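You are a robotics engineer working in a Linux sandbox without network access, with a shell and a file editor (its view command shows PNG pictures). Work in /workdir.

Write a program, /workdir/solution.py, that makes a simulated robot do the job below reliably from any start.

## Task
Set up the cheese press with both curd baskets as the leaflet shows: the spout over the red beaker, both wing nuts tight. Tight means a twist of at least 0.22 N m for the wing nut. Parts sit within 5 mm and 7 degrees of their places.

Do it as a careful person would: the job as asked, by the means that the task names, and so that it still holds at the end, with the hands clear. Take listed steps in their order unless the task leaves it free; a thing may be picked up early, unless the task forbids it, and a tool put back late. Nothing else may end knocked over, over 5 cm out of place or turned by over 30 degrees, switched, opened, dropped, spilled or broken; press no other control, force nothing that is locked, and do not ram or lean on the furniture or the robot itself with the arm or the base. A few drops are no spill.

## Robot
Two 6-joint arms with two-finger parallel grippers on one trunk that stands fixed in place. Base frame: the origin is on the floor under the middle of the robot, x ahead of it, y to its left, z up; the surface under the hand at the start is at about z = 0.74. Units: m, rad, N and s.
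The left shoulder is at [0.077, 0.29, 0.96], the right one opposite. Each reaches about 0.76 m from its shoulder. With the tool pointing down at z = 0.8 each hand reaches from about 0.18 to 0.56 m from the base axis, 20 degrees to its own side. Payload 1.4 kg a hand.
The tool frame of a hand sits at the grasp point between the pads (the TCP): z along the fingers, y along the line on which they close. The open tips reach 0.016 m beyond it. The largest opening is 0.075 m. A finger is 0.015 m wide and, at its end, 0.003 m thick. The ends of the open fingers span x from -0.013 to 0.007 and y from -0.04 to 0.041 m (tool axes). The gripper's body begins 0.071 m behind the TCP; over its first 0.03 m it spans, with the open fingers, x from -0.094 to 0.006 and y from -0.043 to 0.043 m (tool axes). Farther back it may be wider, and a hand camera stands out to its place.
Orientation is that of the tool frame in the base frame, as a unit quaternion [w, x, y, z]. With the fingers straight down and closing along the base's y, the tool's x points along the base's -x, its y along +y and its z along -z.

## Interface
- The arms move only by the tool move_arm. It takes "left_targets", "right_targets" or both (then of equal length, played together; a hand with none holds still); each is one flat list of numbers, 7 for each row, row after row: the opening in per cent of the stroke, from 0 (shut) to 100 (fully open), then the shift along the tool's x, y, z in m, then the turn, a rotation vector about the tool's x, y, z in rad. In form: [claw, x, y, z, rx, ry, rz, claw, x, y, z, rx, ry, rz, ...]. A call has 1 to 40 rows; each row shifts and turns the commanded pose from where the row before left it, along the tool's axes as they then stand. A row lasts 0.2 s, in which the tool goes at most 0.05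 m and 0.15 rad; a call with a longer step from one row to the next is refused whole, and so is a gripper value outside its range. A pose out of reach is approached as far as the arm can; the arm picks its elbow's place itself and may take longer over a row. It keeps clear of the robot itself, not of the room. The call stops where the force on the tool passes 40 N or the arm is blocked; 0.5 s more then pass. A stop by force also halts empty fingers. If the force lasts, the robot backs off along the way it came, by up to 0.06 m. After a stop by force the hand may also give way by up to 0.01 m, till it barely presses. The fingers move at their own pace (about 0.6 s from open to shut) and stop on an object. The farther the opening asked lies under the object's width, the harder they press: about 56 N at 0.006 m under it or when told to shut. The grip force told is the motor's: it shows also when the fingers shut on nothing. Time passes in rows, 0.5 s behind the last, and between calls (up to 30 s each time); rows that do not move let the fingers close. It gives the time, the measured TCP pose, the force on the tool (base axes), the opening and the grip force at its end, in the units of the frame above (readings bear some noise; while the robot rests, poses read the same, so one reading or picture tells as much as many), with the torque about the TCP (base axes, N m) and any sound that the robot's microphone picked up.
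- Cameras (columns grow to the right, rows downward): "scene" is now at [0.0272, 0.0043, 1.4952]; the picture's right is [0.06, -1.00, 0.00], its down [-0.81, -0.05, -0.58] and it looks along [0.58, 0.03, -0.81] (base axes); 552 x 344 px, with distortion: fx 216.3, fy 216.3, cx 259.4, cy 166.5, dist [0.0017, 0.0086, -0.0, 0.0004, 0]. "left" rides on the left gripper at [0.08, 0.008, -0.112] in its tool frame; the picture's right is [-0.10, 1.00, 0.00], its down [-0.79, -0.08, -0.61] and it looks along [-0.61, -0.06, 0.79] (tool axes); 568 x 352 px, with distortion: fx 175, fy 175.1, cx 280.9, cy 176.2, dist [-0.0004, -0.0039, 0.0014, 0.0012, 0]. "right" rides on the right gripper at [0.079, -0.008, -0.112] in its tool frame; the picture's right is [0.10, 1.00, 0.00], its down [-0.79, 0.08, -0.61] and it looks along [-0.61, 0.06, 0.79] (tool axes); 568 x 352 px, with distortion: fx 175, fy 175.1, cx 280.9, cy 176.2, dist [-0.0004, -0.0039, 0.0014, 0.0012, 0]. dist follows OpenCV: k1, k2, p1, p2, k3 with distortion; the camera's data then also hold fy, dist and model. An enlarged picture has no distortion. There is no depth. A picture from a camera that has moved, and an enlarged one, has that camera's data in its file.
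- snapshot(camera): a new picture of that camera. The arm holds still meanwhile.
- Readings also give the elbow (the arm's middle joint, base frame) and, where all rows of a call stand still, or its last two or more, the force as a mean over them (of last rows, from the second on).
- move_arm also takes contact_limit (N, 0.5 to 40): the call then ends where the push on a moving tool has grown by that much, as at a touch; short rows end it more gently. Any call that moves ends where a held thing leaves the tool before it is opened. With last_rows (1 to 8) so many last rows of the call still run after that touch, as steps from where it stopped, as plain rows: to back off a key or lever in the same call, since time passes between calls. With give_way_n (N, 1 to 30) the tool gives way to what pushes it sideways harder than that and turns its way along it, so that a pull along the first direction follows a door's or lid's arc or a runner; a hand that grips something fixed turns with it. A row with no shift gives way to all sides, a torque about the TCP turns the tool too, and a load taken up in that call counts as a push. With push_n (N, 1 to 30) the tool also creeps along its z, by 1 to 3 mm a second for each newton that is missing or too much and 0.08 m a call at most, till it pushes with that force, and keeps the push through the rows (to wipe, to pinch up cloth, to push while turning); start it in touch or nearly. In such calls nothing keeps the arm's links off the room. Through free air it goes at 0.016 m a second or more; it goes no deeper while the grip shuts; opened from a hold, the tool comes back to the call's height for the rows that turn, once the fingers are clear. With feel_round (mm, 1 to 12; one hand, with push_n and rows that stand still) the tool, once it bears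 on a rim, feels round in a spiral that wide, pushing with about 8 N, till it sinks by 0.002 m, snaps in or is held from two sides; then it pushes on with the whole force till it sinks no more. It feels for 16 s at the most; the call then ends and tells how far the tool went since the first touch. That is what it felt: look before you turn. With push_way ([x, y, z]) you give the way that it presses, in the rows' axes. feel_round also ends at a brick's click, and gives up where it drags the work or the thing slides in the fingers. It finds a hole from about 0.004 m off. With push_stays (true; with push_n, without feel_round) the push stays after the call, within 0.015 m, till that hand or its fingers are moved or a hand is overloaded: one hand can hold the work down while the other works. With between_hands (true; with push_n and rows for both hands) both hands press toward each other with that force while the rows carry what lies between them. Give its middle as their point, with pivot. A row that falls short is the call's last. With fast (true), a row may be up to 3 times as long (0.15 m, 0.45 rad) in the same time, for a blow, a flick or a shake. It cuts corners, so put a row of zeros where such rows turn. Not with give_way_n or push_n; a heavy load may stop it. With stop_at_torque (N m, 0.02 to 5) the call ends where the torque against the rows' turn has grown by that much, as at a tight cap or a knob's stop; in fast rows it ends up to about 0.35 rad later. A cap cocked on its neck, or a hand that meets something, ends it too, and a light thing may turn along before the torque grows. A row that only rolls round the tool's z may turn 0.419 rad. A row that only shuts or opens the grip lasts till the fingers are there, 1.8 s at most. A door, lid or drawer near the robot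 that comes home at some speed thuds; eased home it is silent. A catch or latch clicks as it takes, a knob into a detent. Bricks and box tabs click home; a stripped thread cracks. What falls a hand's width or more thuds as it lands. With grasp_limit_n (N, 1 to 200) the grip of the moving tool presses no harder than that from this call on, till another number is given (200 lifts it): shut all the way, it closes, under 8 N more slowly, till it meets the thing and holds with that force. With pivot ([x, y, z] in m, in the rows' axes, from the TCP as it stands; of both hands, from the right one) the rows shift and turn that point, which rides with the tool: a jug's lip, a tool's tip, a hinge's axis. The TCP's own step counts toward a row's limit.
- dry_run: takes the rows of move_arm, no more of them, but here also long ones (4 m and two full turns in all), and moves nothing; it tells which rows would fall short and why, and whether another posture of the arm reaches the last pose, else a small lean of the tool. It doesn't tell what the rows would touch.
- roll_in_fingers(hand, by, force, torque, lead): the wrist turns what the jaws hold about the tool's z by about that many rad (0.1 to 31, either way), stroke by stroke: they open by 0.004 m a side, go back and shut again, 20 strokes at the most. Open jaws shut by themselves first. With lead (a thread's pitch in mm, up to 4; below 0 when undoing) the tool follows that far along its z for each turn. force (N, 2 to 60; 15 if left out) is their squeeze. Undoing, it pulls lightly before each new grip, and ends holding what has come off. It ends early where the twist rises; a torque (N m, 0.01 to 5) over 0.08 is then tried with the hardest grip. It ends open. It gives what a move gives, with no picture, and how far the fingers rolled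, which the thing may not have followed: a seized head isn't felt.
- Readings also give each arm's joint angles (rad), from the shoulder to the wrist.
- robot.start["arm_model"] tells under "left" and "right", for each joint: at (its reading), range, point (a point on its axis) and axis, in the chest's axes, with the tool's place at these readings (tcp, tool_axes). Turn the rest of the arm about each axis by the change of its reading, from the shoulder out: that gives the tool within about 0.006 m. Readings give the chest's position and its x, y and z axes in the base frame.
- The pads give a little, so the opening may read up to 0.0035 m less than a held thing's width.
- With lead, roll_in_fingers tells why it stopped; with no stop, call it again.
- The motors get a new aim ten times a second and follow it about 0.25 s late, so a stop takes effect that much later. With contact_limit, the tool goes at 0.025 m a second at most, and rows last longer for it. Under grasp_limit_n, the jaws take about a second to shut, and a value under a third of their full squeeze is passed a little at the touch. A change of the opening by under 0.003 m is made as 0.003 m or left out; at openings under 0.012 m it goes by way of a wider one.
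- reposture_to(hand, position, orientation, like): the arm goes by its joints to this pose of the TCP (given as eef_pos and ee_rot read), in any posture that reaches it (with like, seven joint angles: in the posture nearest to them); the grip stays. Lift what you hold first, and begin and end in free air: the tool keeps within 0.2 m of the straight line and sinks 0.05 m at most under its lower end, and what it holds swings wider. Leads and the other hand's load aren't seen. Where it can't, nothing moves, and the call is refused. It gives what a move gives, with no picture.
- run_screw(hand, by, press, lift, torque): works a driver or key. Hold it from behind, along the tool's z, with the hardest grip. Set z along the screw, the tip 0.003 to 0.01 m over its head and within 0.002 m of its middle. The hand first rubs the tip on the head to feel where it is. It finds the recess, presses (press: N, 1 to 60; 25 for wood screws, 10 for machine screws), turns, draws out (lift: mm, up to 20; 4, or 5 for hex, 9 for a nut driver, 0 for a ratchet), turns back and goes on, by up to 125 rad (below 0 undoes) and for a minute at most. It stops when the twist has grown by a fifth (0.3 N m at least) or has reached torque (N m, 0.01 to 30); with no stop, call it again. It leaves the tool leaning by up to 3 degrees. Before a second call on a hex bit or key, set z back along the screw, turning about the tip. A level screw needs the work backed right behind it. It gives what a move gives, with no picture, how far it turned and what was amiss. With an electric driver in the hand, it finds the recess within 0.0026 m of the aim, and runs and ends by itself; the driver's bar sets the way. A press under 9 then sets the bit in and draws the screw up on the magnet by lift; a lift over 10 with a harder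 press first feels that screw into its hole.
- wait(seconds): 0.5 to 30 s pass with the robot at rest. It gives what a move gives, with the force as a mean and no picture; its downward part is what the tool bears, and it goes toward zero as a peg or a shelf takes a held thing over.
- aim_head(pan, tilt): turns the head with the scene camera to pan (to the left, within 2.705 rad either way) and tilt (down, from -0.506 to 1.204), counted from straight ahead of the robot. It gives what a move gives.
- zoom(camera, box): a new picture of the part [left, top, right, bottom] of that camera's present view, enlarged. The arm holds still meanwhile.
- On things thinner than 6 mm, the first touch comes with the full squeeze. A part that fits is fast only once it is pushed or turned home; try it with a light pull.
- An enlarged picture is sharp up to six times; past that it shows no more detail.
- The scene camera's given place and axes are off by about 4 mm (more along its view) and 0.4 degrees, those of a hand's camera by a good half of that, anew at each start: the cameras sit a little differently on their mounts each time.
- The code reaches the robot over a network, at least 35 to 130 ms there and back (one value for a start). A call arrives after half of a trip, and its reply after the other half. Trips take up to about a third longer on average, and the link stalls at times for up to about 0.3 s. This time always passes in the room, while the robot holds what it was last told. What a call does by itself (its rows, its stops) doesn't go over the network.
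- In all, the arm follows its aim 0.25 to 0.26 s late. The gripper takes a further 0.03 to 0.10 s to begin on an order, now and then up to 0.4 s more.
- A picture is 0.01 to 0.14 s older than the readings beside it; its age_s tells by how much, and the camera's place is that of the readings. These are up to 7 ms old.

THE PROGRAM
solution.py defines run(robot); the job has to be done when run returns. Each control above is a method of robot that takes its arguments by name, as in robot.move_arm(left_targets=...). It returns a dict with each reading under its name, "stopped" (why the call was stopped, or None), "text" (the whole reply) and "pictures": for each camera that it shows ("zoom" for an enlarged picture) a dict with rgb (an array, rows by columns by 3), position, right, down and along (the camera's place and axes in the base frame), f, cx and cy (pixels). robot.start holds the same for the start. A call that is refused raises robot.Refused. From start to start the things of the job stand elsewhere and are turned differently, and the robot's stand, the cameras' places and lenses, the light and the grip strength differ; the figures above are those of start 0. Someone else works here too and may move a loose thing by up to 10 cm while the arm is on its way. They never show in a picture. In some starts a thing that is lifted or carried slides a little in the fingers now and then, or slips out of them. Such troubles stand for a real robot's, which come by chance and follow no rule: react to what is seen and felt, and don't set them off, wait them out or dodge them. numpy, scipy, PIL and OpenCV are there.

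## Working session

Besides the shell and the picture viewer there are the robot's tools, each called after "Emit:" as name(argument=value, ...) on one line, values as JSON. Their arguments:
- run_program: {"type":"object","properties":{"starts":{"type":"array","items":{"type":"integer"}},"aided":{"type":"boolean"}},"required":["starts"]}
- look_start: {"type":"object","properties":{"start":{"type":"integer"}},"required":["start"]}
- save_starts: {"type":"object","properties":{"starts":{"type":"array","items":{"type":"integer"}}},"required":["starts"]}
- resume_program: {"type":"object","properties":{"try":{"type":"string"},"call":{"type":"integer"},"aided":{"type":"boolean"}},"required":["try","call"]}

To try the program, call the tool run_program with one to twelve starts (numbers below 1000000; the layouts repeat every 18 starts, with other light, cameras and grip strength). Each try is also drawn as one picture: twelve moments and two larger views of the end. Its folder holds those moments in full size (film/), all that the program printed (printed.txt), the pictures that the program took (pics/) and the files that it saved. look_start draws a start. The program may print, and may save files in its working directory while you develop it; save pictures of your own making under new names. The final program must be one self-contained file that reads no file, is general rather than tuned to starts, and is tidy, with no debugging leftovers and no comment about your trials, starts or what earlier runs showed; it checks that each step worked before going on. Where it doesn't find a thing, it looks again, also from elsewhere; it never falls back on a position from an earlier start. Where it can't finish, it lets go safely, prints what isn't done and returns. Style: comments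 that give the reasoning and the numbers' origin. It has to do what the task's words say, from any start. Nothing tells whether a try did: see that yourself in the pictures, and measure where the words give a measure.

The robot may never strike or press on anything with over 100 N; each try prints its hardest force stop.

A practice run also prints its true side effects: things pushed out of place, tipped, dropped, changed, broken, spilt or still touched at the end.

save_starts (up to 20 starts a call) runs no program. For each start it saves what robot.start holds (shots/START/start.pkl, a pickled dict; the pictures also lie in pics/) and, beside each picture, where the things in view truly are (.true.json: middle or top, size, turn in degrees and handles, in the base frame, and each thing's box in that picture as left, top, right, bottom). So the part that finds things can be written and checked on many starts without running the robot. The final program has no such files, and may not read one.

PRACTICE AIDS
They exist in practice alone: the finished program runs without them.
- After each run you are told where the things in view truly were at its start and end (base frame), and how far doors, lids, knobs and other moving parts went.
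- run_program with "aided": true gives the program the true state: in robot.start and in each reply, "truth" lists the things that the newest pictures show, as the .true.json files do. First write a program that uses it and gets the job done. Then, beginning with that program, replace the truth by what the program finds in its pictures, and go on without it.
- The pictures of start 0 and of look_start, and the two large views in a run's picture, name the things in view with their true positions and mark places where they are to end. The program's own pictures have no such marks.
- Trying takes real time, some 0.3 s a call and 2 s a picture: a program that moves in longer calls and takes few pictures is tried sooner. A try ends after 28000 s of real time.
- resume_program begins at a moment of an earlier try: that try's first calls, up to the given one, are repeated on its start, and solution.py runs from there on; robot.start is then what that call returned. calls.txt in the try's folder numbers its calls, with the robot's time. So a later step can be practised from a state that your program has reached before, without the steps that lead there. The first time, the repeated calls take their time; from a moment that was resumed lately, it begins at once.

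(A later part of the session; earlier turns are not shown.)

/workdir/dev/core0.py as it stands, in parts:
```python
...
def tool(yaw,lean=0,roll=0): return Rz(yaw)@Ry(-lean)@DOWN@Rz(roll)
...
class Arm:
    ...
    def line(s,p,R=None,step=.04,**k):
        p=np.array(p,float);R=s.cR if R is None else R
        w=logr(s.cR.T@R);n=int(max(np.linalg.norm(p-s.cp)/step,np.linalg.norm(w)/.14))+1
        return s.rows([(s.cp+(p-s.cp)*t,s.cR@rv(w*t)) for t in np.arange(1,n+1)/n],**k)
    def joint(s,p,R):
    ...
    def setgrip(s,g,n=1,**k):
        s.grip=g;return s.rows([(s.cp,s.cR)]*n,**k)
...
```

```bash
cd /workdir; cat dev/core0.py; cat dev/vis0.py
```

```text
"""Minimal helpers for probing runs."""
import numpy as np, pickle, json, cv2
from scipy.spatial.transform import Rotation as Rot
def rv(v): return Rot.from_rotvec(v).as_matrix()
def logr(R): return Rot.from_matrix(R).as_rotvec()
def quat(q): return Rot.from_quat([q[1],q[2],q[3],q[0]]).as_matrix()
def Rz(a): return rv([0,0,a])
def Ry(a): return rv([0,a,0])
def Rx(a): return rv([a,0,0])
DOWN=np.diag([-1.,1,-1])
def tool(yaw,lean=0,roll=0): return Rz(yaw)@Ry(-lean)@DOWN@Rz(roll)
PT=np.array([[0,0,0],[.02,0,0],[.02,0,.264],[.265,0,.324],[.265,0,.25],[.265,0,.2147]])
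AX=np.array([[0,0,1.],[0,1,0],[0,1,0],[0,1,0],[-1,0,0],[0,0,-1]])
Q0=np.array([0,0,np.pi/2,np.pi/2,np.pi/2,0])
LO=np.array([-2.58,-1.535,0.035,-1.535,0.035,-2.059]);HI=np.array([2.58,2.059,3.054,1.535,3.106,2.059])
def canon(h,q7):
    q=np.array(q7,float)[[0,1,3,4,5,6]]
    if h=='left': q[0]*=-1;q[5]*=-1;q[4]=np.pi-q[4]
    return q
def base(h): return np.array([.06,.3 if h=='left' else -.3,.96])
def fk(h,q,full=False):
    R=np.eye(3);t=base(h).copy();P=[];A=[]
    for p,a,dq in zip(PT,AX,q-Q0):
        P.append(R@p+t);A.append(R@a)
        r=rv(a*dq);t=t+R@(p-r@p);R=R@r
    p=R@np.array([.221,0,.0837])+t;R=R@DOWN
    return (p,R,np.array(P),np.array(A)) if full else (p,R)
def ik(h,p,R):
    w=p+R@np.array([-.044,0,-.1663])-base(h)
    a=np.arctan2(w[1],w[0]);M=Rz(-a)@R@DOWN
    z=M[:,2]
    q5=np.arcsin(np.clip(z[1],-1,1));pit=np.arctan2(z[0],z[2])
    N=(Ry(pit)@Rx(-q5)).T@M;q6=-np.arctan2(N[1,0],N[0,0])
    r=np.hypot(w[0],w[1])-.02+.074*np.sin(pit);zz=w[2]+.074*np.cos(pit)
    L1=.264;L2=np.hypot(.245,.06);d=np.hypot(r,zz)
    c=(L1*L1+d*d-L2*L2)/(2*L1*d)
    if abs(c)>1: return None
    q2=np.arctan2(r,zz)-np.arccos(c)
    e=np.array([r-L1*np.sin(q2),zz-L1*np.cos(q2)])
    f=np.arctan2(.06,.245)-np.arctan2(e[1],e[0])
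    q=np.array([a,q2,f-q2+np.pi/2,pit-f+np.pi/2,q5+np.pi/2,q6])
    return q
def okq(q,m=0.03): return q is not None and np.all(q>LO+m) and np.all(q<HI-m)
class Arm:
    def __init__(s,robot,h):
        s.r=robot;s.h=h;s.last=robot.start;s.sync();s.grip=100
    def pose(s): return np.array(s.last[s.h+'_eef_pos']),quat(s.last[s.h+'_ee_rot'])
    def q(s): return canon(s.h,s.last[s.h+'_joint angles'])
    def sync(s): s.cp,s.cR=s.pose()
    def rows(s,poses,**k):
        for i in range(0,len(poses),40):
            rows=[]
            for p,R in poses[i:i+40]:
                rows+=[s.grip,*(s.cR.T@(p-s.cp)),*logr(s.cR.T@R)];s.cp,s.cR=p,R
            s.last=s.r.move_arm(**{s.h+'_targets':[float(x) for x in rows]},**k)
            if s.last['stopped']: print('stopped',s.last['stopped']);s.sync();break
        return s.last
    def line(s,p,R=None,step=.04,**k):
        p=np.array(p,float);R=s.cR if R is None else R
        w=logr(s.cR.T@R);n=int(max(np.linalg.norm(p-s.cp)/step,np.linalg.norm(w)/.14))+1
        return s.rows([(s.cp+(p-s.cp)*t,s.cR@rv(w*t)) for t in np.arange(1,n+1)/n],**k)
    def joint(s,p,R):
        q1=ik(s.h,np.array(p,float),R);q0=ik(s.h,s.cp,s.cR)
        if not okq(q1): print('unreachable',p,q1);return None
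        n=2
        while True:
            P=[fk(s.h,q0+(q1-q0)*t) for t in np.arange(0,n+1)/n]
            if all(np.linalg.norm(a[0]-b[0])<.045 and np.linalg.norm(logr(a[1].T@b[1]))<.14 for a,b in zip(P,P[1:])):break
            n+=1
        return s.rows(P[1:])
    def setgrip(s,g,n=1,**k):
        s.grip=g;return s.rows([(s.cp,s.cR)]*n,**k)
    def show(s,tag=''):
        l=s.last;h=s.h
        print(tag,l['clock'],'cmd',s.cp.round(4),'pos',l[h+'_eef_pos'],'drot',logr(s.pose()[1]@s.cR.T).round(3),'F',l[h+'_force'],l.get(h+'_mean force'),'M',l[h+'_moment'],'w',l[h+'_width'],l[h+'_grasp_force'],l['stopped'])
class Cam:
    def __init__(s,d):
        s.p=np.array(d['position'],float);R=np.array([d['right'],d['down'],d['along']],float).T
        u,_,v=np.linalg.svd(R);s.R=u@v
        s.f=d['f'];s.fy=d.get('fy',d['f']);s.cx=d['cx'];s.cy=d['cy'];s.dist=np.array(d.get('dist',np.zeros(5)),float);s.rgb=d.get('rgb')
    def proj(s,X):
        c=(np.asarray(X,float)-s.p)@s.R;x=c[...,0]/c[...,2];y=c[...,1]/c[...,2]
        k1,k2,p1,p2,k3=s.dist;r2=x*x+y*y;g=1+k1*r2+k2*r2*r2
        return np.stack([s.f*(x*g+2*p1*x*y+p2*(r2+2*x*x))+s.cx,s.fy*(y*g+p1*(r2+2*y*y)+2*p2*x*y)+s.cy],-1)
    def ray(s,uv):
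        uv=np.asarray(uv,float);return np.stack([(uv[...,0]-s.cx)/s.f,(uv[...,1]-s.cy)/s.fy,np.ones(uv.shape[:-1])],-1)@s.R.T
    def onz(s,uv,z):
        d=s.ray(uv);return s.p+d*((z-s.p[2])/d[...,2:3])
def loadcam(png):
    from PIL import Image
    d=json.load(open(png[:-4]+'.json'));d['rgb']=np.array(Image.open(png).convert('RGB'));return Cam(d)
def zoom_at(robot,name,cam,X,half):
    uv=cam.proj(np.array(X,float));H,W=cam.rgb.shape[:2];hy=half*H/W
    u=np.clip(uv[0],half,W-half);v=np.clip(uv[1],hy,H-hy)
    return robot.zoom(camera=name,box=[int(u-half),int(v-hy),int(u+half),int(v+hy)])
CAL1={'left':(np.radians([-.4,.4,-.7,5.2,0,5.3]),np.array([18,1.2,-9])/1e3,np.array([.9,3.2,1.2])/1e3),'right':(np.radians([-1.4,.4,.1,.1,-3.5,-1]),np.array([-4,-1.4,-1.4])/1e3,np.array([-2.3,2,-.5])/1e3)}
def toread(h,p,R):
    q=ik(h,np.array(p,float)-CAL1[h][1],R)
    if q is None: return None
    q=q-CAL1[h][0]
    return fk(h,q) if okq(q) else None
def totrue(h,p,R):
    a,b=fk(h,ik(h,p,R)+CAL1[h][0]);return a+CAL1[h][1],b
def truecam(h,last,pic):
    c=Cam(pic);p=np.array(last[h+'_eef_pos']);R=quat(last[h+'_ee_rot']);a,b=totrue(h,p,R)
    c.p=a+b@(R.T@(c.p-p)+CAL1[h][2]);c.R=b@R.T@c.R;return c
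from core0 import *
from scipy.spatial import ConvexHull
from scipy.optimize import least_squares
class Tube:
    def __init__(s,ro,ri,z0,z1,at=(0,0),use='TIBS',n=None):
        s.ro,s.ri,s.z0,s.z1,s.c,s.use=ro,ri,z0,z1,np.array([at[0],at[1],0.]),use;s.n=n or 48
    def edges(s,eye):
        a=(np.arange(s.n)+.5)*2*np.pi/s.n;u=np.stack([np.cos(a),np.sin(a),0*a],1);t=np.stack([-np.sin(a),np.cos(a),0*a],1)
        X=[np.zeros((0,3))];T=[np.zeros((0,3))]
        for k,r,z in (('T',s.ro,s.z1),('I',s.ri,s.z1),('B',s.ro,s.z0),('J',s.ri,s.z0)):
            if k in s.use and r>0: X.append(s.c+u*r+[0,0,z]);T.append(t)
        if 'S' in s.use:
            e=eye-s.c;d=np.hypot(e[0],e[1]);b=np.arccos(min(1,s.ro/d));m=max(3,s.n//6) if s.n>=24 else s.n
            for sg in(-1,1):
                g=np.arctan2(e[1],e[0])+sg*b;z=s.z0+(s.z1-s.z0)*(np.arange(m)+.5)/m
                X.append(s.c+np.stack([s.ro*np.cos(g)+0*z,s.ro*np.sin(g)+0*z,z],1));T.append(np.tile([0,0,1.],(m,1)))
        return np.concatenate(X),np.concatenate(T)
    def hides(s,X,eye,m=3e-4):
        X=X-s.c;D=eye-s.c-X;dz=np.where(np.abs(D[:,2])<1e-9,1e-9,D[:,2])
        ta=(s.z0+m-X[:,2])/dz;tb=(s.z1-m-X[:,2])/dz
        A=(D[:,:2]**2).sum(1)+1e-12;B=(X[:,:2]*D[:,:2]).sum(1)/A;C=(X[:,:2]**2).sum(1)
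        def span(r):
            q=B*B-(C-r*r)/A;w=np.sqrt(np.maximum(q,0));return -B-w,-B+w
        o0,o1=span(s.ro-m);lo=np.maximum(np.maximum(np.minimum(ta,tb),o0),0);hi=np.minimum(np.minimum(np.maximum(ta,tb),o1),1)
        hit=hi>lo
        if s.ri>0:
            i0,i1=span(s.ri+m);hit&=(lo<i0)|(hi>i1)
        return hit
class Block:
    """prism: outline (k,2) swept along one axis"""
    def __init__(s,outline,lo,hi,axis=2,n=12,use=True):
        o=np.array(outline,float);k=len(o)
        s.V=np.concatenate([np.insert(o,axis,lo,1),np.insert(o,axis,hi,1)])
        s.E=[(i,(i+1)%k) for i in range(k)]+[(k+i,k+(i+1)%k) for i in range(k)]+[(i,k+i) for i in range(k)]
        s.n=[n]*(2*k)+[max(1,n//6)]*k if np.isscalar(n) else n;s.use=use;s._eq=None
    def edges(s,eye):
        if not s.use: return np.zeros((0,3)),np.zeros((0,3))
        X=[];T=[]
        for (i,j),n in zip(s.E,s.n):
            d=s.V[j]-s.V[i];X.append(s.V[i]+d*((np.arange(n)+1)/(n+1))[:,None]);T.append(np.tile(d/np.linalg.norm(d),(n,1)))
        return np.concatenate(X),np.concatenate(T)
    def hides(s,X,eye,m=3e-4):
        if s._eq is None: s._eq=ConvexHull(s.V).equations
        eq=s._eq;a=X@eq[:,:3].T+eq[:,3]+m;b=(eye-X)@eq[:,:3].T
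        t=-a/np.where(np.abs(b)<1e-12,1e-12,b)
        return np.where(b<0,t,0).max(1).clip(0)<np.where(b>=0,t,1).min(1).clip(None,1)
def box(x0,x1,y0,y1,z0,z1,**k): return Block([(x0,y0),(x1,y0),(x1,y1),(x0,y1)],z0,z1,**k)
def samples(model,p,R,cam):
    eye=(cam.p-p)@R;E=[m.edges(eye) for m in model]
    X=np.concatenate([e[0] for e in E]);T=np.concatenate([e[1] for e in E])
    return X@R.T+p,T@R.T
def visible(W,cam,bodies):
    ok=((W-cam.p)@cam.R[:,2])>.02
    uv=cam.proj(W);H,Wd=cam.rgb.shape[:2];ok&=(uv[:,0]>3)&(uv[:,0]<Wd-4)&(uv[:,1]>3)&(uv[:,1]<H-4)
    for model,p,R in bodies:
        X=(W-p)@R;eye=(cam.p-p)@R
        for m in model: ok&=~m.hides(X,eye)
    return ok
def prep(cam):
    if not hasattr(cam,'im'): cam.im=cv2.GaussianBlur(cam.rgb.astype(np.float32),(0,0),.7)
    return cam.im
def normals(cam,W,T):
    uv=cam.proj(W);t=cam.proj(W+T*1e-4)-uv;t/=np.linalg.norm(t,axis=1)[:,None]+1e-12
    return uv,np.stack([-t[:,1],t[:,0]],1)
def profile(cam,uv,n,L):
    im=prep(cam);s=np.arange(-L-1,L+1.01,.5);t=np.stack([n[:,1],-n[:,0]],1);P=0
    for k in(-1.5,0,1.5):
        g=(uv[:,None]+s[None,:,None]*n[:,None]+k*t[:,None]).astype(np.float32)
        P=P+cv2.remap(im,g[...,0],g[...,1],cv2.INTER_LINEAR,borderMode=cv2.BORDER_REPLICATE)/3
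    return s[1:-1],np.linalg.norm(P[:,2:]-P[:,:-2],axis=2)
def match(cam,uv,n,L):
    s,G=profile(cam,uv,n,L)
    pk=(G[:,1:-1]>=G[:,:-2])&(G[:,1:-1]>G[:,2:])&(G[:,1:-1]>4)
    sc=np.where(pk,np.minimum(G[:,1:-1],25)**.7*np.exp(-.5*(s[1:-1]/(L*.5))**2),0)
    k=sc.argmax(1);i=np.arange(len(k));a,b,c=G[i,k],G[i,k+1],G[i,k+2]
    return s[k+1]+.25*(a-c)/np.minimum(a-2*b+c,-1e-6),np.where(sc[i,k]>0,np.minimum(b,25)/25,0)
def fitpose(model,p,R,cam,Ls=(20,14,10,7,5,4,3,2,2),sig=(.02,.02,.02,.1,.1,.1),others=()):
    p0,R0=p,R;P=np.diag(1/np.array(sig)**2)
    for L in Ls:
        W,T=samples(model,p,R,cam);ok=visible(W,cam,[(model,p,R),*others]);W=W[ok];T=T[ok]
        uv,n=normals(cam,W,T);e,w0=match(cam,uv,n,L)
        J=np.stack([((cam.proj(W+d*1e-5)-uv)*n).sum(1)/1e-5 for d in np.eye(3)],1);J=np.hstack([J,np.cross(W-p,J)])
        x=np.zeros(6);x0=np.r_[p-p0,logr(R@R0.T)]
        for it in range(6):
            r=e-J@x;w=w0/(1+(r/(max(.4,L*.2)))**2)**1.5
            x=np.linalg.solve(J.T@(J*w[:,None])+P,J.T@(w*e)-P@x0)
        p=p+x[:3];R=rv(x[3:])@R
    return p,R,float(((np.abs(r)<.8)&(w0>0)).mean())
def draw(cam,bodies,scale=2,gamma=1):
    im=cv2.resize(cam.rgb,None,fx=scale,fy=scale,interpolation=cv2.INTER_CUBIC)
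    for b in bodies:
        W,T=samples(*b,cam);W=W[visible(W,cam,bodies)]
        for u in cam.proj(W): cv2.circle(im,tuple(((u+.5)*scale*16-8).astype(int)),16,(0,255,0),-1,cv2.LINE_AA,4)
    return im
def save(name,ims,cols=2):
    h=max(i.shape[0] for i in ims);w=max(i.shape[1] for i in ims);M=np.zeros((h*((len(ims)+cols-1)//cols),w*cols,3),np.uint8)
    for k,i in enumerate(ims): M[k//cols*h:k//cols*h+i.shape[0],k%cols*w:k%cols*w+i.shape[1]]=i
    cv2.imwrite('/workdir/view/'+name+'.png',M[...,::-1])
def fitgeom(make,g,free,views,rounds=(4,3,2,2)):
    """views: list of [cam,p,R]; refines poses and the named sizes together"""
    for L in rounds:
        rows=[];rhs=[];Wt=[];nv=len(views);model=make(g)
        for k,(cam,p,R) in enumerate(views):
            W,T=samples(model,p,R,cam);ok=visible(W,cam,[(model,p,R)]);uv,n=normals(cam,W[ok],T[ok]);e,w=match(cam,uv,n,L)
            J=np.zeros((ok.sum(),6*nv+len(free)))
            Jp=np.stack([((cam.proj(W[ok]+d*1e-5)-uv)*n).sum(1)/1e-5 for d in np.eye(3)],1);J[:,6*k:6*k+6]=np.hstack([Jp,np.cross(W[ok]-p,Jp)])
            for j,nm in enumerate(free):
                W2,_=samples(make({**g,nm:g[nm]+1e-5}),p,R,cam);J[:,6*nv+j]=((cam.proj(W2[ok])-uv)*n).sum(1)/1e-5
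            rows.append(J);rhs.append(e);Wt.append(w)
        J=np.vstack(rows);e=np.concatenate(rhs);w0=np.concatenate(Wt);x=np.zeros(J.shape[1])
        P=np.diag(1/np.r_[np.tile([.01]*3+[.05]*3,nv),[.002]*len(free)]**2)
        for it in range(8):
            r=e-J@x;w=w0/(1+(r/max(.4,L*.2))**2)**1.5;x=np.linalg.solve(J.T@(J*w[:,None])+P,J.T@(w*e))
        for k,v in enumerate(views): v[1]=v[1]+x[6*k:6*k+3];v[2]=rv(x[6*k+3:6*k+6])@v[2]
        for j,nm in enumerate(free): g[nm]+=x[6*nv+j]
        print(L,round(float(((np.abs(r)<.8)&(w0>0)).mean()),3),{k:round(float(g[k])*1000,2) for k in free})
    return g
def coarse(model,p,R,cam,rng=60,blur=3,angs=(-.06,-.03,0,.03,.06)):
    im=cv2.GaussianBlur(cam.rgb.astype(np.float32),(0,0),blur);gx=cv2.Sobel(im,-1,1,0)/8;gy=cv2.Sobel(im,-1,0,1)/8
    best=(-1,);d=(p-cam.p);D=np.linalg.norm(d);d/=D
    sh=np.stack(np.meshgrid(*[np.arange(-rng,rng+1,3.)]*2),-1).reshape(-1,2)
    for a in angs:
        R1=rv(d*a)@R;W,T=samples(model,p,R1,cam);ok=visible(W,cam,[(model,p,R1)]);uv,n=normals(cam,W[ok][::2],T[ok][::2])
        g=(uv[None]+sh[:,None]).astype(np.float32)
        G=cv2.remap(gx,g[...,0],g[...,1],0)*n[None,:,:1]+cv2.remap(gy,g[...,0],g[...,1],0)*n[None,:,1:]
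        sc=np.minimum(np.linalg.norm(G,axis=2),12).mean(1);k=sc.argmax()
        if sc[k]>best[0]: best=(sc[k],R1,sh[k])
    u=cam.proj(p);a=cam.ray(u);b=cam.ray(u+best[2]);a/=np.linalg.norm(a);b/=np.linalg.norm(b);Q=rv(np.cross(a,b))
    return cam.p+Q@(p-cam.p),Q@best[1]
```

```bash
cd /workdir; cat dev/geo_press.py dev/geo_parts.py dev/t3.py; ls start0/pics shots/1 shots/1/pics; cat shots/1/pics/*scene*.true.json | head -c 5000; ls runs/008_start1
```

```text
from vis0 import *
g=dict(hx=.112,yc=-.025,hy=.094,zb=.016,rp=.055,zp=.052,rx=.09,rr=.004,zr=.223,ry=-.082,ro=.0275,ri=.024,zg=.020,pg=.0425,pr=.004,pz=.060)
def make(g):
    m=[box(-g['hx'],g['hx'],g['yc']-g['hy'],g['yc']+g['hy'],0,g['zb'],n=24),Tube(g['rp'],0,g['zb'],g['zp'],use='TBS'),Tube(g['ro'],g['ri'],g['zb'],g['zg'],at=(0,g['ry']),use='TIB',n=32)]
    for s in(-1,1):
        m.append(Tube(g['rr'],0,g['zb']+.008,g['zr'],at=(s*g['rx'],0),use='S',n=20));m.append(Tube(g['rr'],0,g['zr']-.003,g['zr'],at=(s*g['rx'],0),use='T',n=10))
        for t in(-1,1): m.append(Tube(g['pr'],0,g['zb'],g['pz'],at=(s*g['pg'],t*g['pg']),use='S',n=5))
    return m
if __name__=='__main__':
    start,log=pickle.load(open('/workdir/runs/007_start1/log.pkl','rb'))
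    t=[t for t in start['truth'] if t['name']=='press base'][0];R=Rz(np.radians(t['yaw']));p=np.array(t['centre'])-R@[0,g['yc'],.111]
    ims=[]
    for k in [1,2]:
        cam=Cam(log[k][2]['pictures']['zoom']);p1,R1,q=fitpose(make(g),p,R,cam,sig=(.005,)*3+(.005,)*3);print(p1-p,q);ims.append(draw(cam,[(make(g),p1,R1)],1.6))
    save('a',ims)
from vis0 import *
s,log=pickle.load(open('/workdir/runs/008_start1/log.pkl','rb'))
def run(name,make,g,free,p,R,rounds=(5,4,3,3,2,2),Ls=(12,10,8,6,5,4,3),sig=(.004,.004,.004,.01,.01,.03)):
    views=[]
    for n,h,cam in log:
        if n in name:
            p0,R0=(p[n],R[n]) if isinstance(p,dict) else (np.array(p),R)
            p1,R1=coarse(make(g),p0,R0,cam,rng=30,blur=2,angs=(0,));p1,R1,q=fitpose(make(g),p1,R1,cam,Ls=Ls,sig=sig);views.append([cam,p1,R1])
            print(n,((p1-p0)*1000).round(1),np.degrees(logr(R1@R0.T)).round(1),round(q,2))
    import io,contextlib
    f=io.StringIO()
    with contextlib.redirect_stdout(f): g=fitgeom(make,g,free,views,rounds)
    print(f.getvalue().splitlines()[-1])
    return [draw(v[0],[(make(g),v[1],v[2])],1) for v in views]
if __name__=='__main__':
    ims=[]
    ims+=run(['basket'],lambda g:[Tube(g['ro'],g['ri'],0,g['h'],use='TIBS',n=72),Tube(g['ri'],0,0,g['c'],use='T')],dict(ro=.048,ri=.044,h=.052,c=.034),['ri','c'],[.287,.241,.74],np.eye(3))[1:3]
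    ims+=run(['tray'],lambda g:[Tube(g['ro'],g['ri'],0,g['h'],use='TIB',n=72),Tube(g['ri'],0,0,g['c'],use='T'),box(-g['w'],g['w'],-g['l'],-.054,0,g['sh'],n=8)],dict(ro=.055,ri=.052,h=.018,c=.003,w=.0105,l=.076,sh=.01),['ri','c','w','l','sh'],np.array([.298,-.145,.74])+Rz(np.radians(-156))@[0,.0105,0],Rz(np.radians(-156)))[:2]
    ims+=run(['plate'],lambda g:[Tube(g['ro'],g['ri'],g['b'],g['h'],use='TIB',n=72),Tube(g['ri'],0,g['b'],g['c'],use='T')],dict(ro=.055,ri=.052,h=.025,b=.007,c=.01),['ri','c','b'],[.519,-.15,.74],np.eye(3))[1:3]
    ims+=run(['follower'],lambda g:[Tube(g['ro'],0,0,g['t'],use='TB',n=72),Tube(g['rk'],0,g['t'],g['h'],use='TBS')],dict(ro=.0425,t=.01,rk=.02,h=.032),['rk'],[.28,.418,.74],np.eye(3))[:1]
    ims+=run(['washer'],lambda g:[Tube(g['ro'],g['ri'],.016,.018,use='TI',n=48),box(-g['rl'],g['rl'],-g['rw'],g['rw'],g['t'],.016),box(-.022,.022,-.167,g['e'],0,g['t'],n=30)],dict(ro=.012,ri=.0045,rl=.02,rw=.004,t=.008,e=.0235),['ri','rl','rw','t','e'],[.407,-.293,.74],Rz(np.radians(-93)))[:1]
    ims+=run(['barend','bar'],lambda g:[box(-.108,.108,-.017,.017,0,.018,n=60),Tube(g['r'],0,0,.018,at=(g['x'],0),use='T',n=24),Tube(g['r'],0,0,.018,at=(-g['x'],0),use='T',n=24)],dict(r=.0047,x=.088),['r','x'],[.548,-.377,.74],Rz(np.radians(-176)))[4:5]
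    save('a',ims,3)
    out=[]
    for n,h,cam in log:
        if n=='nutL':
            R=Rz(np.radians(-90))@Rx(np.pi/2);u,v=np.meshgrid(np.arange(-30,30,1/14.),np.arange(20,-20,-1/14.))
            W=np.array([.492,-.257,.7485])+np.stack([u,0*u+2,v],-1)/1000@R.T
            g=cam.proj(W).astype(np.float32);im=cv2.remap(cam.rgb,g[...,0],g[...,1],cv2.INTER_CUBIC)
            im[::70]=255;im[:,::70]=255;out.append(im)
    save('b',out)
from vis0 import *
np.set_printoptions(suppress=True,linewidth=200)
g,out=pickle.load(open('press_fit.pkl','rb'))
def frames(h,q):
    p,R,P,A=fk(h,q,True);Rs=[np.eye(3)]
    for a,dq in zip(AX,q-Q0): Rs.append(Rs[-1]@rv(a*dq))
    return p,R,P,A,Rs
def grav(h,q):
    p,R,P,A=fk(h,q,True)
    C=[(1.4,(P[1]+P[2])/2,2),(1.0,(P[2]+P[3])/2,3),(.45,(P[3]+P[4])/2,4),(.4,P[4],5),(.65,p+R@[-.04,0,-.1],6)]
    return np.array([sum(m*9.81*np.cross(c-P[j],[0,0,-1])@A[j] for m,c,k in C if k>j) for j in range(6)])
for run in ['007_start1','007_start5']:
  for h in ['left','right']:
    D=[];prev=None
    for (rn,hh,last,p,R,cp,cR,p1,R1,q) in out:
        if rn!=run or hh!=h: continue
        p=p+R@[0,-.001,0]
        Q=R@R1.T;tp=np.array(last[h+'_eef_pos']);tR=quat(last[h+'_ee_rot'])
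        qq=ik(h,tp,tR);sg=np.sign(qq-prev) if prev is not None else 0*qq;prev=qq
        if q>.7: D.append((qq,tp,tR,p+Q@(tp-p1),Q@tR,p,grav(h,qq),sg,cp,p+Q@(cp-p1)))
    print(run,h,len(D))
    for name,sb,sl,sgv,sbl in [('base',.02,1e-6,1e-7,1e-7),('base+grav',.02,1e-6,.01,1e-7),('base+links',.02,.01,1e-7,1e-7),('base+grav+lash',.02,1e-6,.01,.005),('all',.02,.003,.01,.005)]:
      sig=np.r_[[.05]*6,[.003]*3,[.004]*3,.005,[sb]*3,[sl]*9,[sgv]*6,[sbl]*6]
      def res(y,full=False):
        r=[];x=y*sig
        for qq,tp,tR,tp2,tR2,p,G,sg,cp,cp2 in D:
            a,b,P,A,Rs=frames(h,qq+x[:6]+x[25:31]*G+x[31:37]*sg);a=a+b@x[6:9]+x[13:16]+sum(Rs[k+2]@x[16+3*k:19+3*k] for k in range(3));b=b@rv(x[9:12])
            tp3=p+Rz(x[12])@(tp2-p)
            r.append(np.r_[(a-tp3)*1000,np.degrees(logr(b@(Rz(x[12])@tR2).T))*4])
        r=np.array(r)
        return r if full else np.r_[r.ravel()/.5,y]
      s=least_squares(res,np.zeros(len(sig)),max_nfev=6);r=res(s.x,True);x=s.x*sig
      print(f'{name:15s}','rms',r[:,:3].std(0).round(2),(r[:,3:].std(0)/4).round(2),np.degrees(x[:6]).round(1),'he',(x[6:9]*1000).round(1),'base',(x[13:16]*1000).round(1),(x[16:25]*1000).round(1) if sl>1e-5 else '',(x[25:31]*1000).round(1) if sgv>1e-5 else '',(x[31:37]*1000).round(1) if sbl>1e-5 else '')
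shots/1:
pics
start.pkl

shots/1/pics:
000_left.json
000_left.png
000_left.true.json
000_right.json
000_right.png
000_right.true.json
000_scene.json
000_scene.png
000_scene.true.json

start0/pics:
000_left.json
000_left.png
000_right.json
000_right.png
000_scene.json
000_scene.png
{"time_s": 0.0, "things": [{"name": "press base", "centre": [0.451, 0.06, 0.851], "size": [0.224, 0.188, 0.223], "yaw": -175.0, "tilt": 0, "foot_top_z": [0.74, 0.963], "box": [260, 75, 320, 164]}, {"name": "whey beaker", "centre": [0.286, 0.012, 0.756], "size": [0.044, 0.044, 0.032], "yaw": -163.0, "tilt": 0, "foot_top_z": [0.74, 0.772], "box": [283, 166, 296, 180]}, {"name": "spouted tray", "centre": [0.298, -0.145, 0.749], "size": [0.11, 0.131, 0.018], "yaw": -156.0, "tilt": 0, "foot_top_z": [0.74, 0.758], "box": [313, 170, 351, 200]}, {"name": "drip plate", "centre": [0.519, -0.15, 0.752], "size": [0.11, 0.11, 0.025], "yaw": -104.0, "tilt": 0, "foot_top_z": [0.74, 0.765], "box": [333, 121, 363, 147]}, {"name": "curd basket", "centre": [0.287, 0.241, 0.766], "size": [0.096, 0.096, 0.052], "yaw": 110.0, "tilt": 0, "foot_top_z": [0.74, 0.792], "box": [217, 136, 244, 165]}, {"name": "wooden follower", "centre": [0.28, 0.418, 0.756], "size": [0.085, 0.085, 0.032], "yaw": -92.0, "tilt": 0, "foot_top_z": [0.74, 0.772], "box": [178, 129, 201, 150]}, {"name": "curd basket", "centre": [0.487, 0.249, 0.766], "size": [0.096, 0.096, 0.052], "yaw": 9.0, "tilt": 0, "foot_top_z": [0.74, 0.792], "box": [237, 94, 262, 122]}, {"name": "wooden follower", "centre": [0.559, 0.427, 0.756], "size": [0.085, 0.085, 0.032], "yaw": -32.0, "tilt": 0, "foot_top_z": [0.74, 0.772], "box": [208, 77, 228, 94]}, {"name": "press bar", "centre": [0.548, -0.377, 0.749], "size": [0.216, 0.034, 0.018], "yaw": -176.0, "tilt": 0, "foot_top_z":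 [0.74, 0.758], "box": [401, 122, 416, 175]}, {"name": "steel washer", "centre": [0.36, -0.291, 0.757], "size": [0.024, 0.024, 0.002], "yaw": -93.0, "tilt": 0, "foot_top_z": [0.756, 0.758], "box": [374, 180, 381, 186]}, {"name": "steel washer", "centre": [0.407, -0.293, 0.757], "size": [0.024, 0.024, 0.002], "yaw": -93.0, "tilt": 0, "foot_top_z": [0.756, 0.758], "box": [377, 168, 384, 175]}, {"name": "wing nut", "centre": [0.492, -0.257, 0.748], "size": [0.044, 0.017, 0.023], "yaw": -90.0, "tilt": 90, "foot_top_z": [0.74, 0.757], "box": [367, 146, 380, 154]}, {"name": "wing nut", "centre": [0.312, -0.288, 0.759], "size": [0.044, 0.017, 0.023], "yaw": -93.0, "tilt": 0, "foot_top_z": [0.748, 0.771], "box": [368, 191, 383, 198]}, {"name": "parts board", "centre": [0.335, -0.289, 0.748], "size": [0.044, 0.19, 0.016], "yaw": -93.0, "tilt": 0, "foot_top_z": [0.74, 0.756], "box": [361, 165, 386, 218]}]}calls.txt
film
film.png
log.pkl
pics
printed.txt
solution.py
```

View /workdir/start0/pics/000_scene.png

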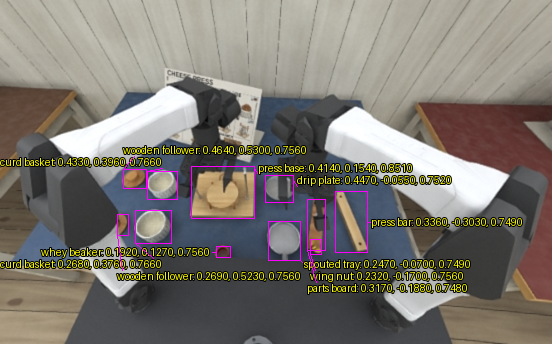

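```bash
cd /workdir; cat > solution.py <<'EOF'
import sys;sys.path.insert(0,'/workdir/dev')
from core0 import *
def run(robot):
    A=Arm(robot,'right');log=[];rng=np.random.default_rng(0);h='right'
    def rec(tag): log.append((tag,A.cp.copy(),A.cR.copy(),{k:v for k,v in A.last.items() if k!='pictures'}))
    A.joint([.33,-.3,1.05],tool(0,.4));A.joint([.48,-.2,1.0],tool(.3,.6));rec('go')
    p0,R0=A.cp.copy(),A.cR.copy()
    for k in range(4):
        A.setgrip(100,1);rec('still')
    for k in range(2):
        A.last=robot.wait(seconds=1);rec('wait')
    for ax in range(3):
        for d in [1]*8+[-1]*12+[1]*4:
            A.line(A.cp+np.eye(3)[ax]*d*.0005);rec('step%d'%ax)
    for k in range(12):
        A.line(p0+rng.normal(0,.006,3),step=.003);rec('rand')
    A.setgrip(0,1)
    A.joint([.42,-.2,.85],tool(.3,.3));rec('go')
    A.joint([.40,-.17,.80],tool(.3,.3));rec('go')
    for k in range(30):
        A.line(A.cp-[0,0,.002]);rec('down')
        if A.last['stopped']: break
    print(A.last['text'])
    A.line(A.cp+[0,0,.04]);rec('up')
    cp=A.cp.copy()
    A.line(A.cp-[0,0,.06],step=.005,contact_limit=5);rec('contact');print(A.last['text'])
    for k in range(3): A.setgrip(0,1);rec('still')
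    for k in range(5): A.line(A.cp+[0,0,.002]);rec('up')
    A.line(A.cp+[0,0,.1])
    pickle.dump(log,open('log.pkl','wb'))
EOF
python - <<'EOF'
import pickle,numpy as np
for i in range(18):
    s=pickle.load(open(f'/workdir/shots/{i}/start.pkl','rb'));print(i,s['chest position'],s['chest axes'],s['left_eef_pos'],s['right_eef_pos'],s['head pan, tilt'])
print(s.keys());print(s['arm_model'])
EOF
```

```text
0 [-0.0001, 0.0, 0.96] [[1.0, 0.0004, 0.0], [-0.0004, 1.0, 0.0], [0.0, 0.0, 1.0]] [0.3023, 0.1404, 0.9997] [0.2561, -0.0917, 1.0073] [0.059, 0.951]
1 [-0.0001, 0.0003, 0.9599] [[1.0, 0.0004, 0.0], [-0.0004, 1.0, 0.0], [0.0, 0.0, 1.0]] [0.2818, 0.4332, 0.9711] [0.2366, -0.4893, 0.9733] [0.367, 1.201]
2 [0.0001, -0.0, 0.9601] [[1.0, 0.0, 0.0], [0.0, 1.0, 0.0], [0.0, 0.0, 1.0]] [0.2352, 0.4905, 0.9787] [0.2672, -0.0576, 0.9726] [0.305, 1.112]
3 [-0.0001, -0.0, 0.96] [[1.0, 0.0004, 0.0], [-0.0004, 1.0, 0.0], [0.0, 0.0, 1.0]] [0.3313, 0.2142, 0.9728] [0.2778, -0.4397, 1.0031] [0.316, 1.089]
4 [-0.0, -0.0, 0.96] [[1.0, 0.0, 0.0], [0.0, 1.0, 0.0], [0.0, 0.0, 1.0]] [0.2767, 0.1868, 1.0148] [0.3066, -0.1308, 0.9991] [0.103, 1.038]
5 [-0.0, 0.0, 0.96] [[1.0, 0.0004, 0.0], [-0.0004, 1.0, 0.0], [0.0, 0.0, 1.0]] [0.2698, 0.449, 0.9713] [0.252, -0.4761, 0.9716] [0.265, 0.981]
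6 [0.0001, -0.0001, 0.9599] [[1.0, 0.0004, 0.0], [-0.0004, 1.0, 0.0], [0.0, 0.0, 1.0]] [0.2574, 0.0952, 1.0129] [0.2552, -0.0937, 1.0003] [0.084, 1.005]
7 [-0.0002, 0.0001, 0.9598] [[1.0, 0.0, 0.0], [0.0, 1.0, 0.0], [0.0, 0.0, 1.0]] [0.2817, 0.4353, 0.9693] [0.2823, -0.179, 1.0017] [0.23, 0.995]
8 [-0.0001, -0.0001, 0.96] [[1.0, 0.0004, 0.0], [-0.0004, 1.0, 0.0], [0.0, 0.0, 1.0]] [0.2904, 0.1636, 1.0271] [0.2709, -0.0354, 0.9713] [0.11, 0.998]
9 [0.0001, 0.0001, 0.9599] [[1.0, 0.0, 0.0], [0.0, 1.0, 0.0], [0.0, 0.0, 1.0]] [0.2635, 0.0748, 0.9979] [0.3064, -0.3, 0.9972] [0.052, 1.1]
10 [0.0, 0.0001, 0.9602] [[1.0, 0.0, 0.0], [0.0, 1.0, 0.0], [0.0, 0.0, 1.0]] [0.2992, 0.1477, 0.9724] [0.3157, -0.1107, 0.9721] [-0.031, 1.131]
11 [-0.0001, -0.0001, 0.96] [[1.0, 0.0, 0.0], [0.0, 1.0, 0.0], [0.0, 0.0, 1.0]] [0.2889, 0.1631, 1.0191] [0.2663, -0.0594, 1.0066] [0.127, 0.984]
12 [0.0, -0.0, 0.9599] [[1.0, 0.0004, 0.0], [-0.0004, 1.0, 0.0], [0.0, 0.0, 1.0]] [0.2669, 0.4532, 1.008] [0.3045, -0.1361, 0.9728] [0.152, 1.012]
13 [0.0001, 0.0001, 0.9601] [[1.0, 0.0004, 0.0], [-0.0004, 1.0, 0.0], [0.0, 0.0, 1.0]] [0.3055, 0.1356, 0.973] [0.251, -0.4773, 0.9713] [-0.145, 0.983]
14 [0.0001, -0.0002, 0.9601] [[1.0, 0.0004, 0.0], [-0.0004, 1.0, 0.0], [0.0, 0.0, 1.0]] [0.3005, 0.3114, 0.9712] [0.2689, -0.0332, 0.9713] [0.316, 1.101]
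15 [0.0, 0.0001, 0.9602] [[1.0, 0.0004, 0.0], [-0.0004, 1.0, 0.0], [0.0, 0.0, 1.0]] [0.225, 0.4993, 0.9663] [0.2882, -0.4189, 0.9696] [0.227, 1.119]
16 [0.0, 0.0001, 0.9602] [[1.0, 0.0004, 0.0], [-0.0004, 1.0, 0.0], [0.0, 0.0, 1.0]] [0.3164, 0.1047, 0.9739] [0.2319, -0.495, 0.9717] [0.166, 0.906]
17 [0.0001, 0.0001, 0.96] [[1.0, 0.0, 0.0], [0.0, 1.0, 0.0], [0.0, 0.0, 1.0]] [0.3612, 0.213, 0.9717] [0.2578, -0.0886, 1.0276] [0.199, 1.121]
dict_keys(['stopped', 'text', 'clock', 'left_eef_pos', 'left_ee_rot', 'left_force', 'left_moment', 'left_width', 'left_grasp_force', 'left_joint angles', 'left_elbow', 'right_eef_pos', 'right_ee_rot', 'right_force', 'right_moment', 'right_width', 'right_grasp_force', 'right_joint angles', 'right_elbow', 'chest position', 'chest axes', 'head pan, tilt', 'pictures', 'arm_model'])
{'left': {'at': [0.24382, 0.32341, 0.0, 1.48144, 1.33727, 1.56521, 0.24487], 'range': [[-2.58309, 3.01942], [-1.53589, 2.05949], [0.0, 0.0], [0.03491, 3.05433], [-1.53589, 1.53589], [0.03491, 3.10669], [-2.05949, 2.05949]], 'point': [[0.06, 0.3, -0.0409], [0.0794, 0.2951, 0.0], [0.0794, 0.2951, 0.0], [0.1608, 0.2749, 0.2503], [0.4056, 0.214, 0.2519], [0.4439, 0.2045, 0.1778], [0.4055, 0.2138, 0.1426]], 'axis': [[0.0, 0.0, -1.0], [0.2414, 0.9704, 0.0], [0.0, 0.0, 0.0], [0.2414, 0.9704, 0.0], [0.2414, 0.9704, 0.0], [0.9704, -0.2414, -0.0005], [0.0018, 0.0053, 1.0]], 'slides': [False, False, False, False, False, False, False], 'tcp': [0.3613, 0.2131, 0.0116], 'tool_axes': [[-1.0, -0.001, 0.0018], [-0.0011, 1.0, -0.0053], [-0.0018, -0.0053, -1.0]]}, 'right': {'at': [0.71698, 0.20612, 0.0, 1.40778, 1.52804, 1.56748, 0.71489], 'range': [[-2.58309, 3.01942], [-1.53589, 2.05949], [0.0, 0.0], [0.03491, 3.05433], [-1.53589, 1.53589], [0.03491, 3.10669], [-2.05949, 2.05949]],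 'point': [[0.06, -0.3, -0.0409], [0.0751, -0.2868, 0.0], [0.0751, -0.2868, 0.0], [0.1158, -0.2513, 0.2584], [0.3023, -0.0888, 0.3078], [0.332, -0.0629, 0.2338], [0.3022, -0.0888, 0.1985]], 'axis': [[0.0, 0.0, 1.0], [-0.6571, 0.7538, 0.0], [0.0, 0.0, 0.0], [-0.6571, 0.7538, 0.0], [-0.6571, 0.7538, 0.0], [-0.7538, -0.6571, 0.0004], [-0.0025, 0.0023, -1.0]], 'slides': [False, False, False, False, False, False, False], 'tcp': [0.2578, -0.0886, 0.0676], 'tool_axes': [[-1.0, -0.002, 0.0025], [-0.002, 1.0, 0.0023], [-0.0025, 0.0023, -1.0]]}}
```

Emit:
run_program(starts=[1])

```text
start 1: the program ran to its end; ended at 124 s after 136 calls; force stops 0; side effects: none; picture: runs/009_start1/film.png
truly, at the start (base frame, m): press base middle [0.451, 0.06, 0.851], turned -175.0 degrees; whey beaker middle [0.286, 0.012, 0.756], turned -163.0 degrees; spouted tray middle [0.298, -0.145, 0.749], turned -156.0 degrees; drip plate middle [0.519, -0.15, 0.752], turned -104.0 degrees; curd basket middle [0.287, 0.241, 0.766], turned 110.0 degrees; wooden follower middle [0.28, 0.418, 0.756], turned -92.0 degrees; curd basket middle [0.487, 0.249, 0.766], turned 9.0 degrees; wooden follower middle [0.559, 0.427, 0.756], turned -32.0 degrees; press bar middle [0.548, -0.377, 0.749], turned -176.0 degrees; steel washer middle [0.36, -0.291, 0.757], turned -93.0 degrees; steel washer middle [0.407, -0.293, 0.757], turned -93.0 degrees; wing nut middle [0.492, -0.257, 0.748], turned -90.0 degrees; wing nut middle [0.312, -0.288, 0.759], turned -93.0 degrees; parts board middle [0.335, -0.289, 0.748], turned -93.0 degrees
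truly, at the end (base frame, m): press base middle [0.451, 0.06, 0.851], turned -175.0 degrees; whey beaker middle [0.286, 0.012, 0.756], turned -163.0 degrees; spouted tray middle [0.298, -0.145, 0.749], turned -156.0 degrees; drip plate middle [0.519, -0.15, 0.752], turned -104.0 degrees; curd basket middle [0.287, 0.241, 0.766], turned 110.0 degrees; wooden follower middle [0.28, 0.418, 0.756], turned -92.0 degrees; curd basket middle [0.487, 0.249, 0.766], turned 9.0 degrees; wooden follower middle [0.559, 0.427, 0.756], turned -32.0 degrees; press bar middle [0.548, -0.377, 0.749], turned -176.0 degrees; steel washer middle [0.36, -0.291, 0.757], turned -93.0 degrees; steel washer middle [0.407, -0.293, 0.757], turned -93.0 degrees; wing nut middle [0.492, -0.257, 0.748], turned -90.0 degrees; wing nut middle [0.312, -0.288, 0.759], turned -93.0 degrees; parts board middle [0.335, -0.289, 0.748], turned -93.0 degrees; leaflet middle [0.784, 0.048, 0.873], turned -106.0 degrees
clock: 113.6
left_eef_pos: [0.282, 0.4331, 0.9711]
left_ee_rot: [-0.006, 0.0, 1.0, 0.004]
left_force: [-0.3, -0.6, 0.4]
left_moment: [-0.03, 0.03, 0.03]
left_width: 0.075
left_grasp_force: 0.1
left_joint angles: [-0.457, 0.103, 0.0, 1.756, 1.29, 1.585, -0.457]
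left_elbow: [0.1018, 0.321, 1.2229]
right_eef_pos: [0.4013, -0.1692, 0.7564]
right_ee_rot: [0.15, -0.147, 0.977, 0.024]
right_force: [-4.7, -1.7, 13.1]
right_moment: [0.01, 0.02, 0.0]
right_width: 0.0
right_grasp_force: 44.3
right_joint angles: [0.367, 0.571, 0.0, 2.056, 0.211, 1.59, 0.065]
right_elbow: [0.2121, -0.242, 1.182]
right joints allow a turn about the tool's z of: [2.094, -2.094]
chest position: [-0.0003, 0.0003, 0.9599]
chest axes: [[1.0, 0.0, 0.0002], [0.0, 1.0, 0.0], [-0.0002, 0.0, 1.0]]
head pan, tilt: [0.367, 1.201]
stopped stopped in row 6 (right hand): the force on the tool changed by as much as was asked; the commanded pose now lies on the row's line, as far along as the tool got
clock: 116.4
left_eef_pos: [0.282, 0.4331, 0.9711]
left_ee_rot: [-0.006, 0.0, 1.0, 0.004]
left_force: [-0.8, 0.6, 0.2]
left_moment: [0.0, -0.01, 0.01]
left_width: 0.075
left_grasp_force: 0.1
left_joint angles: [-0.457, 0.103, 0.0, 1.756, 1.29, 1.585, -0.457]
left_elbow: [0.1018, 0.321, 1.2229]
right_eef_pos: [0.3996, -0.1714, 0.7618]
right_ee_rot: [0.146, -0.147, 0.978, 0.023]
right_force: [4.3, 3.0, -2.7]
right_moment: [-0.02, 0.07, -0.05]
right_width: 0.0
right_grasp_force: 44.6
right_joint angles: [0.363, 0.553, 0.0, 2.054, 0.239, 1.588, 0.063]
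right_elbow: [0.208, -0.2439, 1.1853]
right joints allow a turn about the tool's z of: [2.094, -2.094]
chest position: [-0.0001, 0.0003, 0.9599]
chest axes: [[1.0, 0.0, 0.0], [0.0, 1.0, 0.0], [0.0, 0.0, 1.0]]
head pan, tilt: [0.367, 1.201]
stopped in row 6 (right hand): the force on the tool changed by as much as was asked; the commanded pose now lies on the row's line, as far along as the tool got
```

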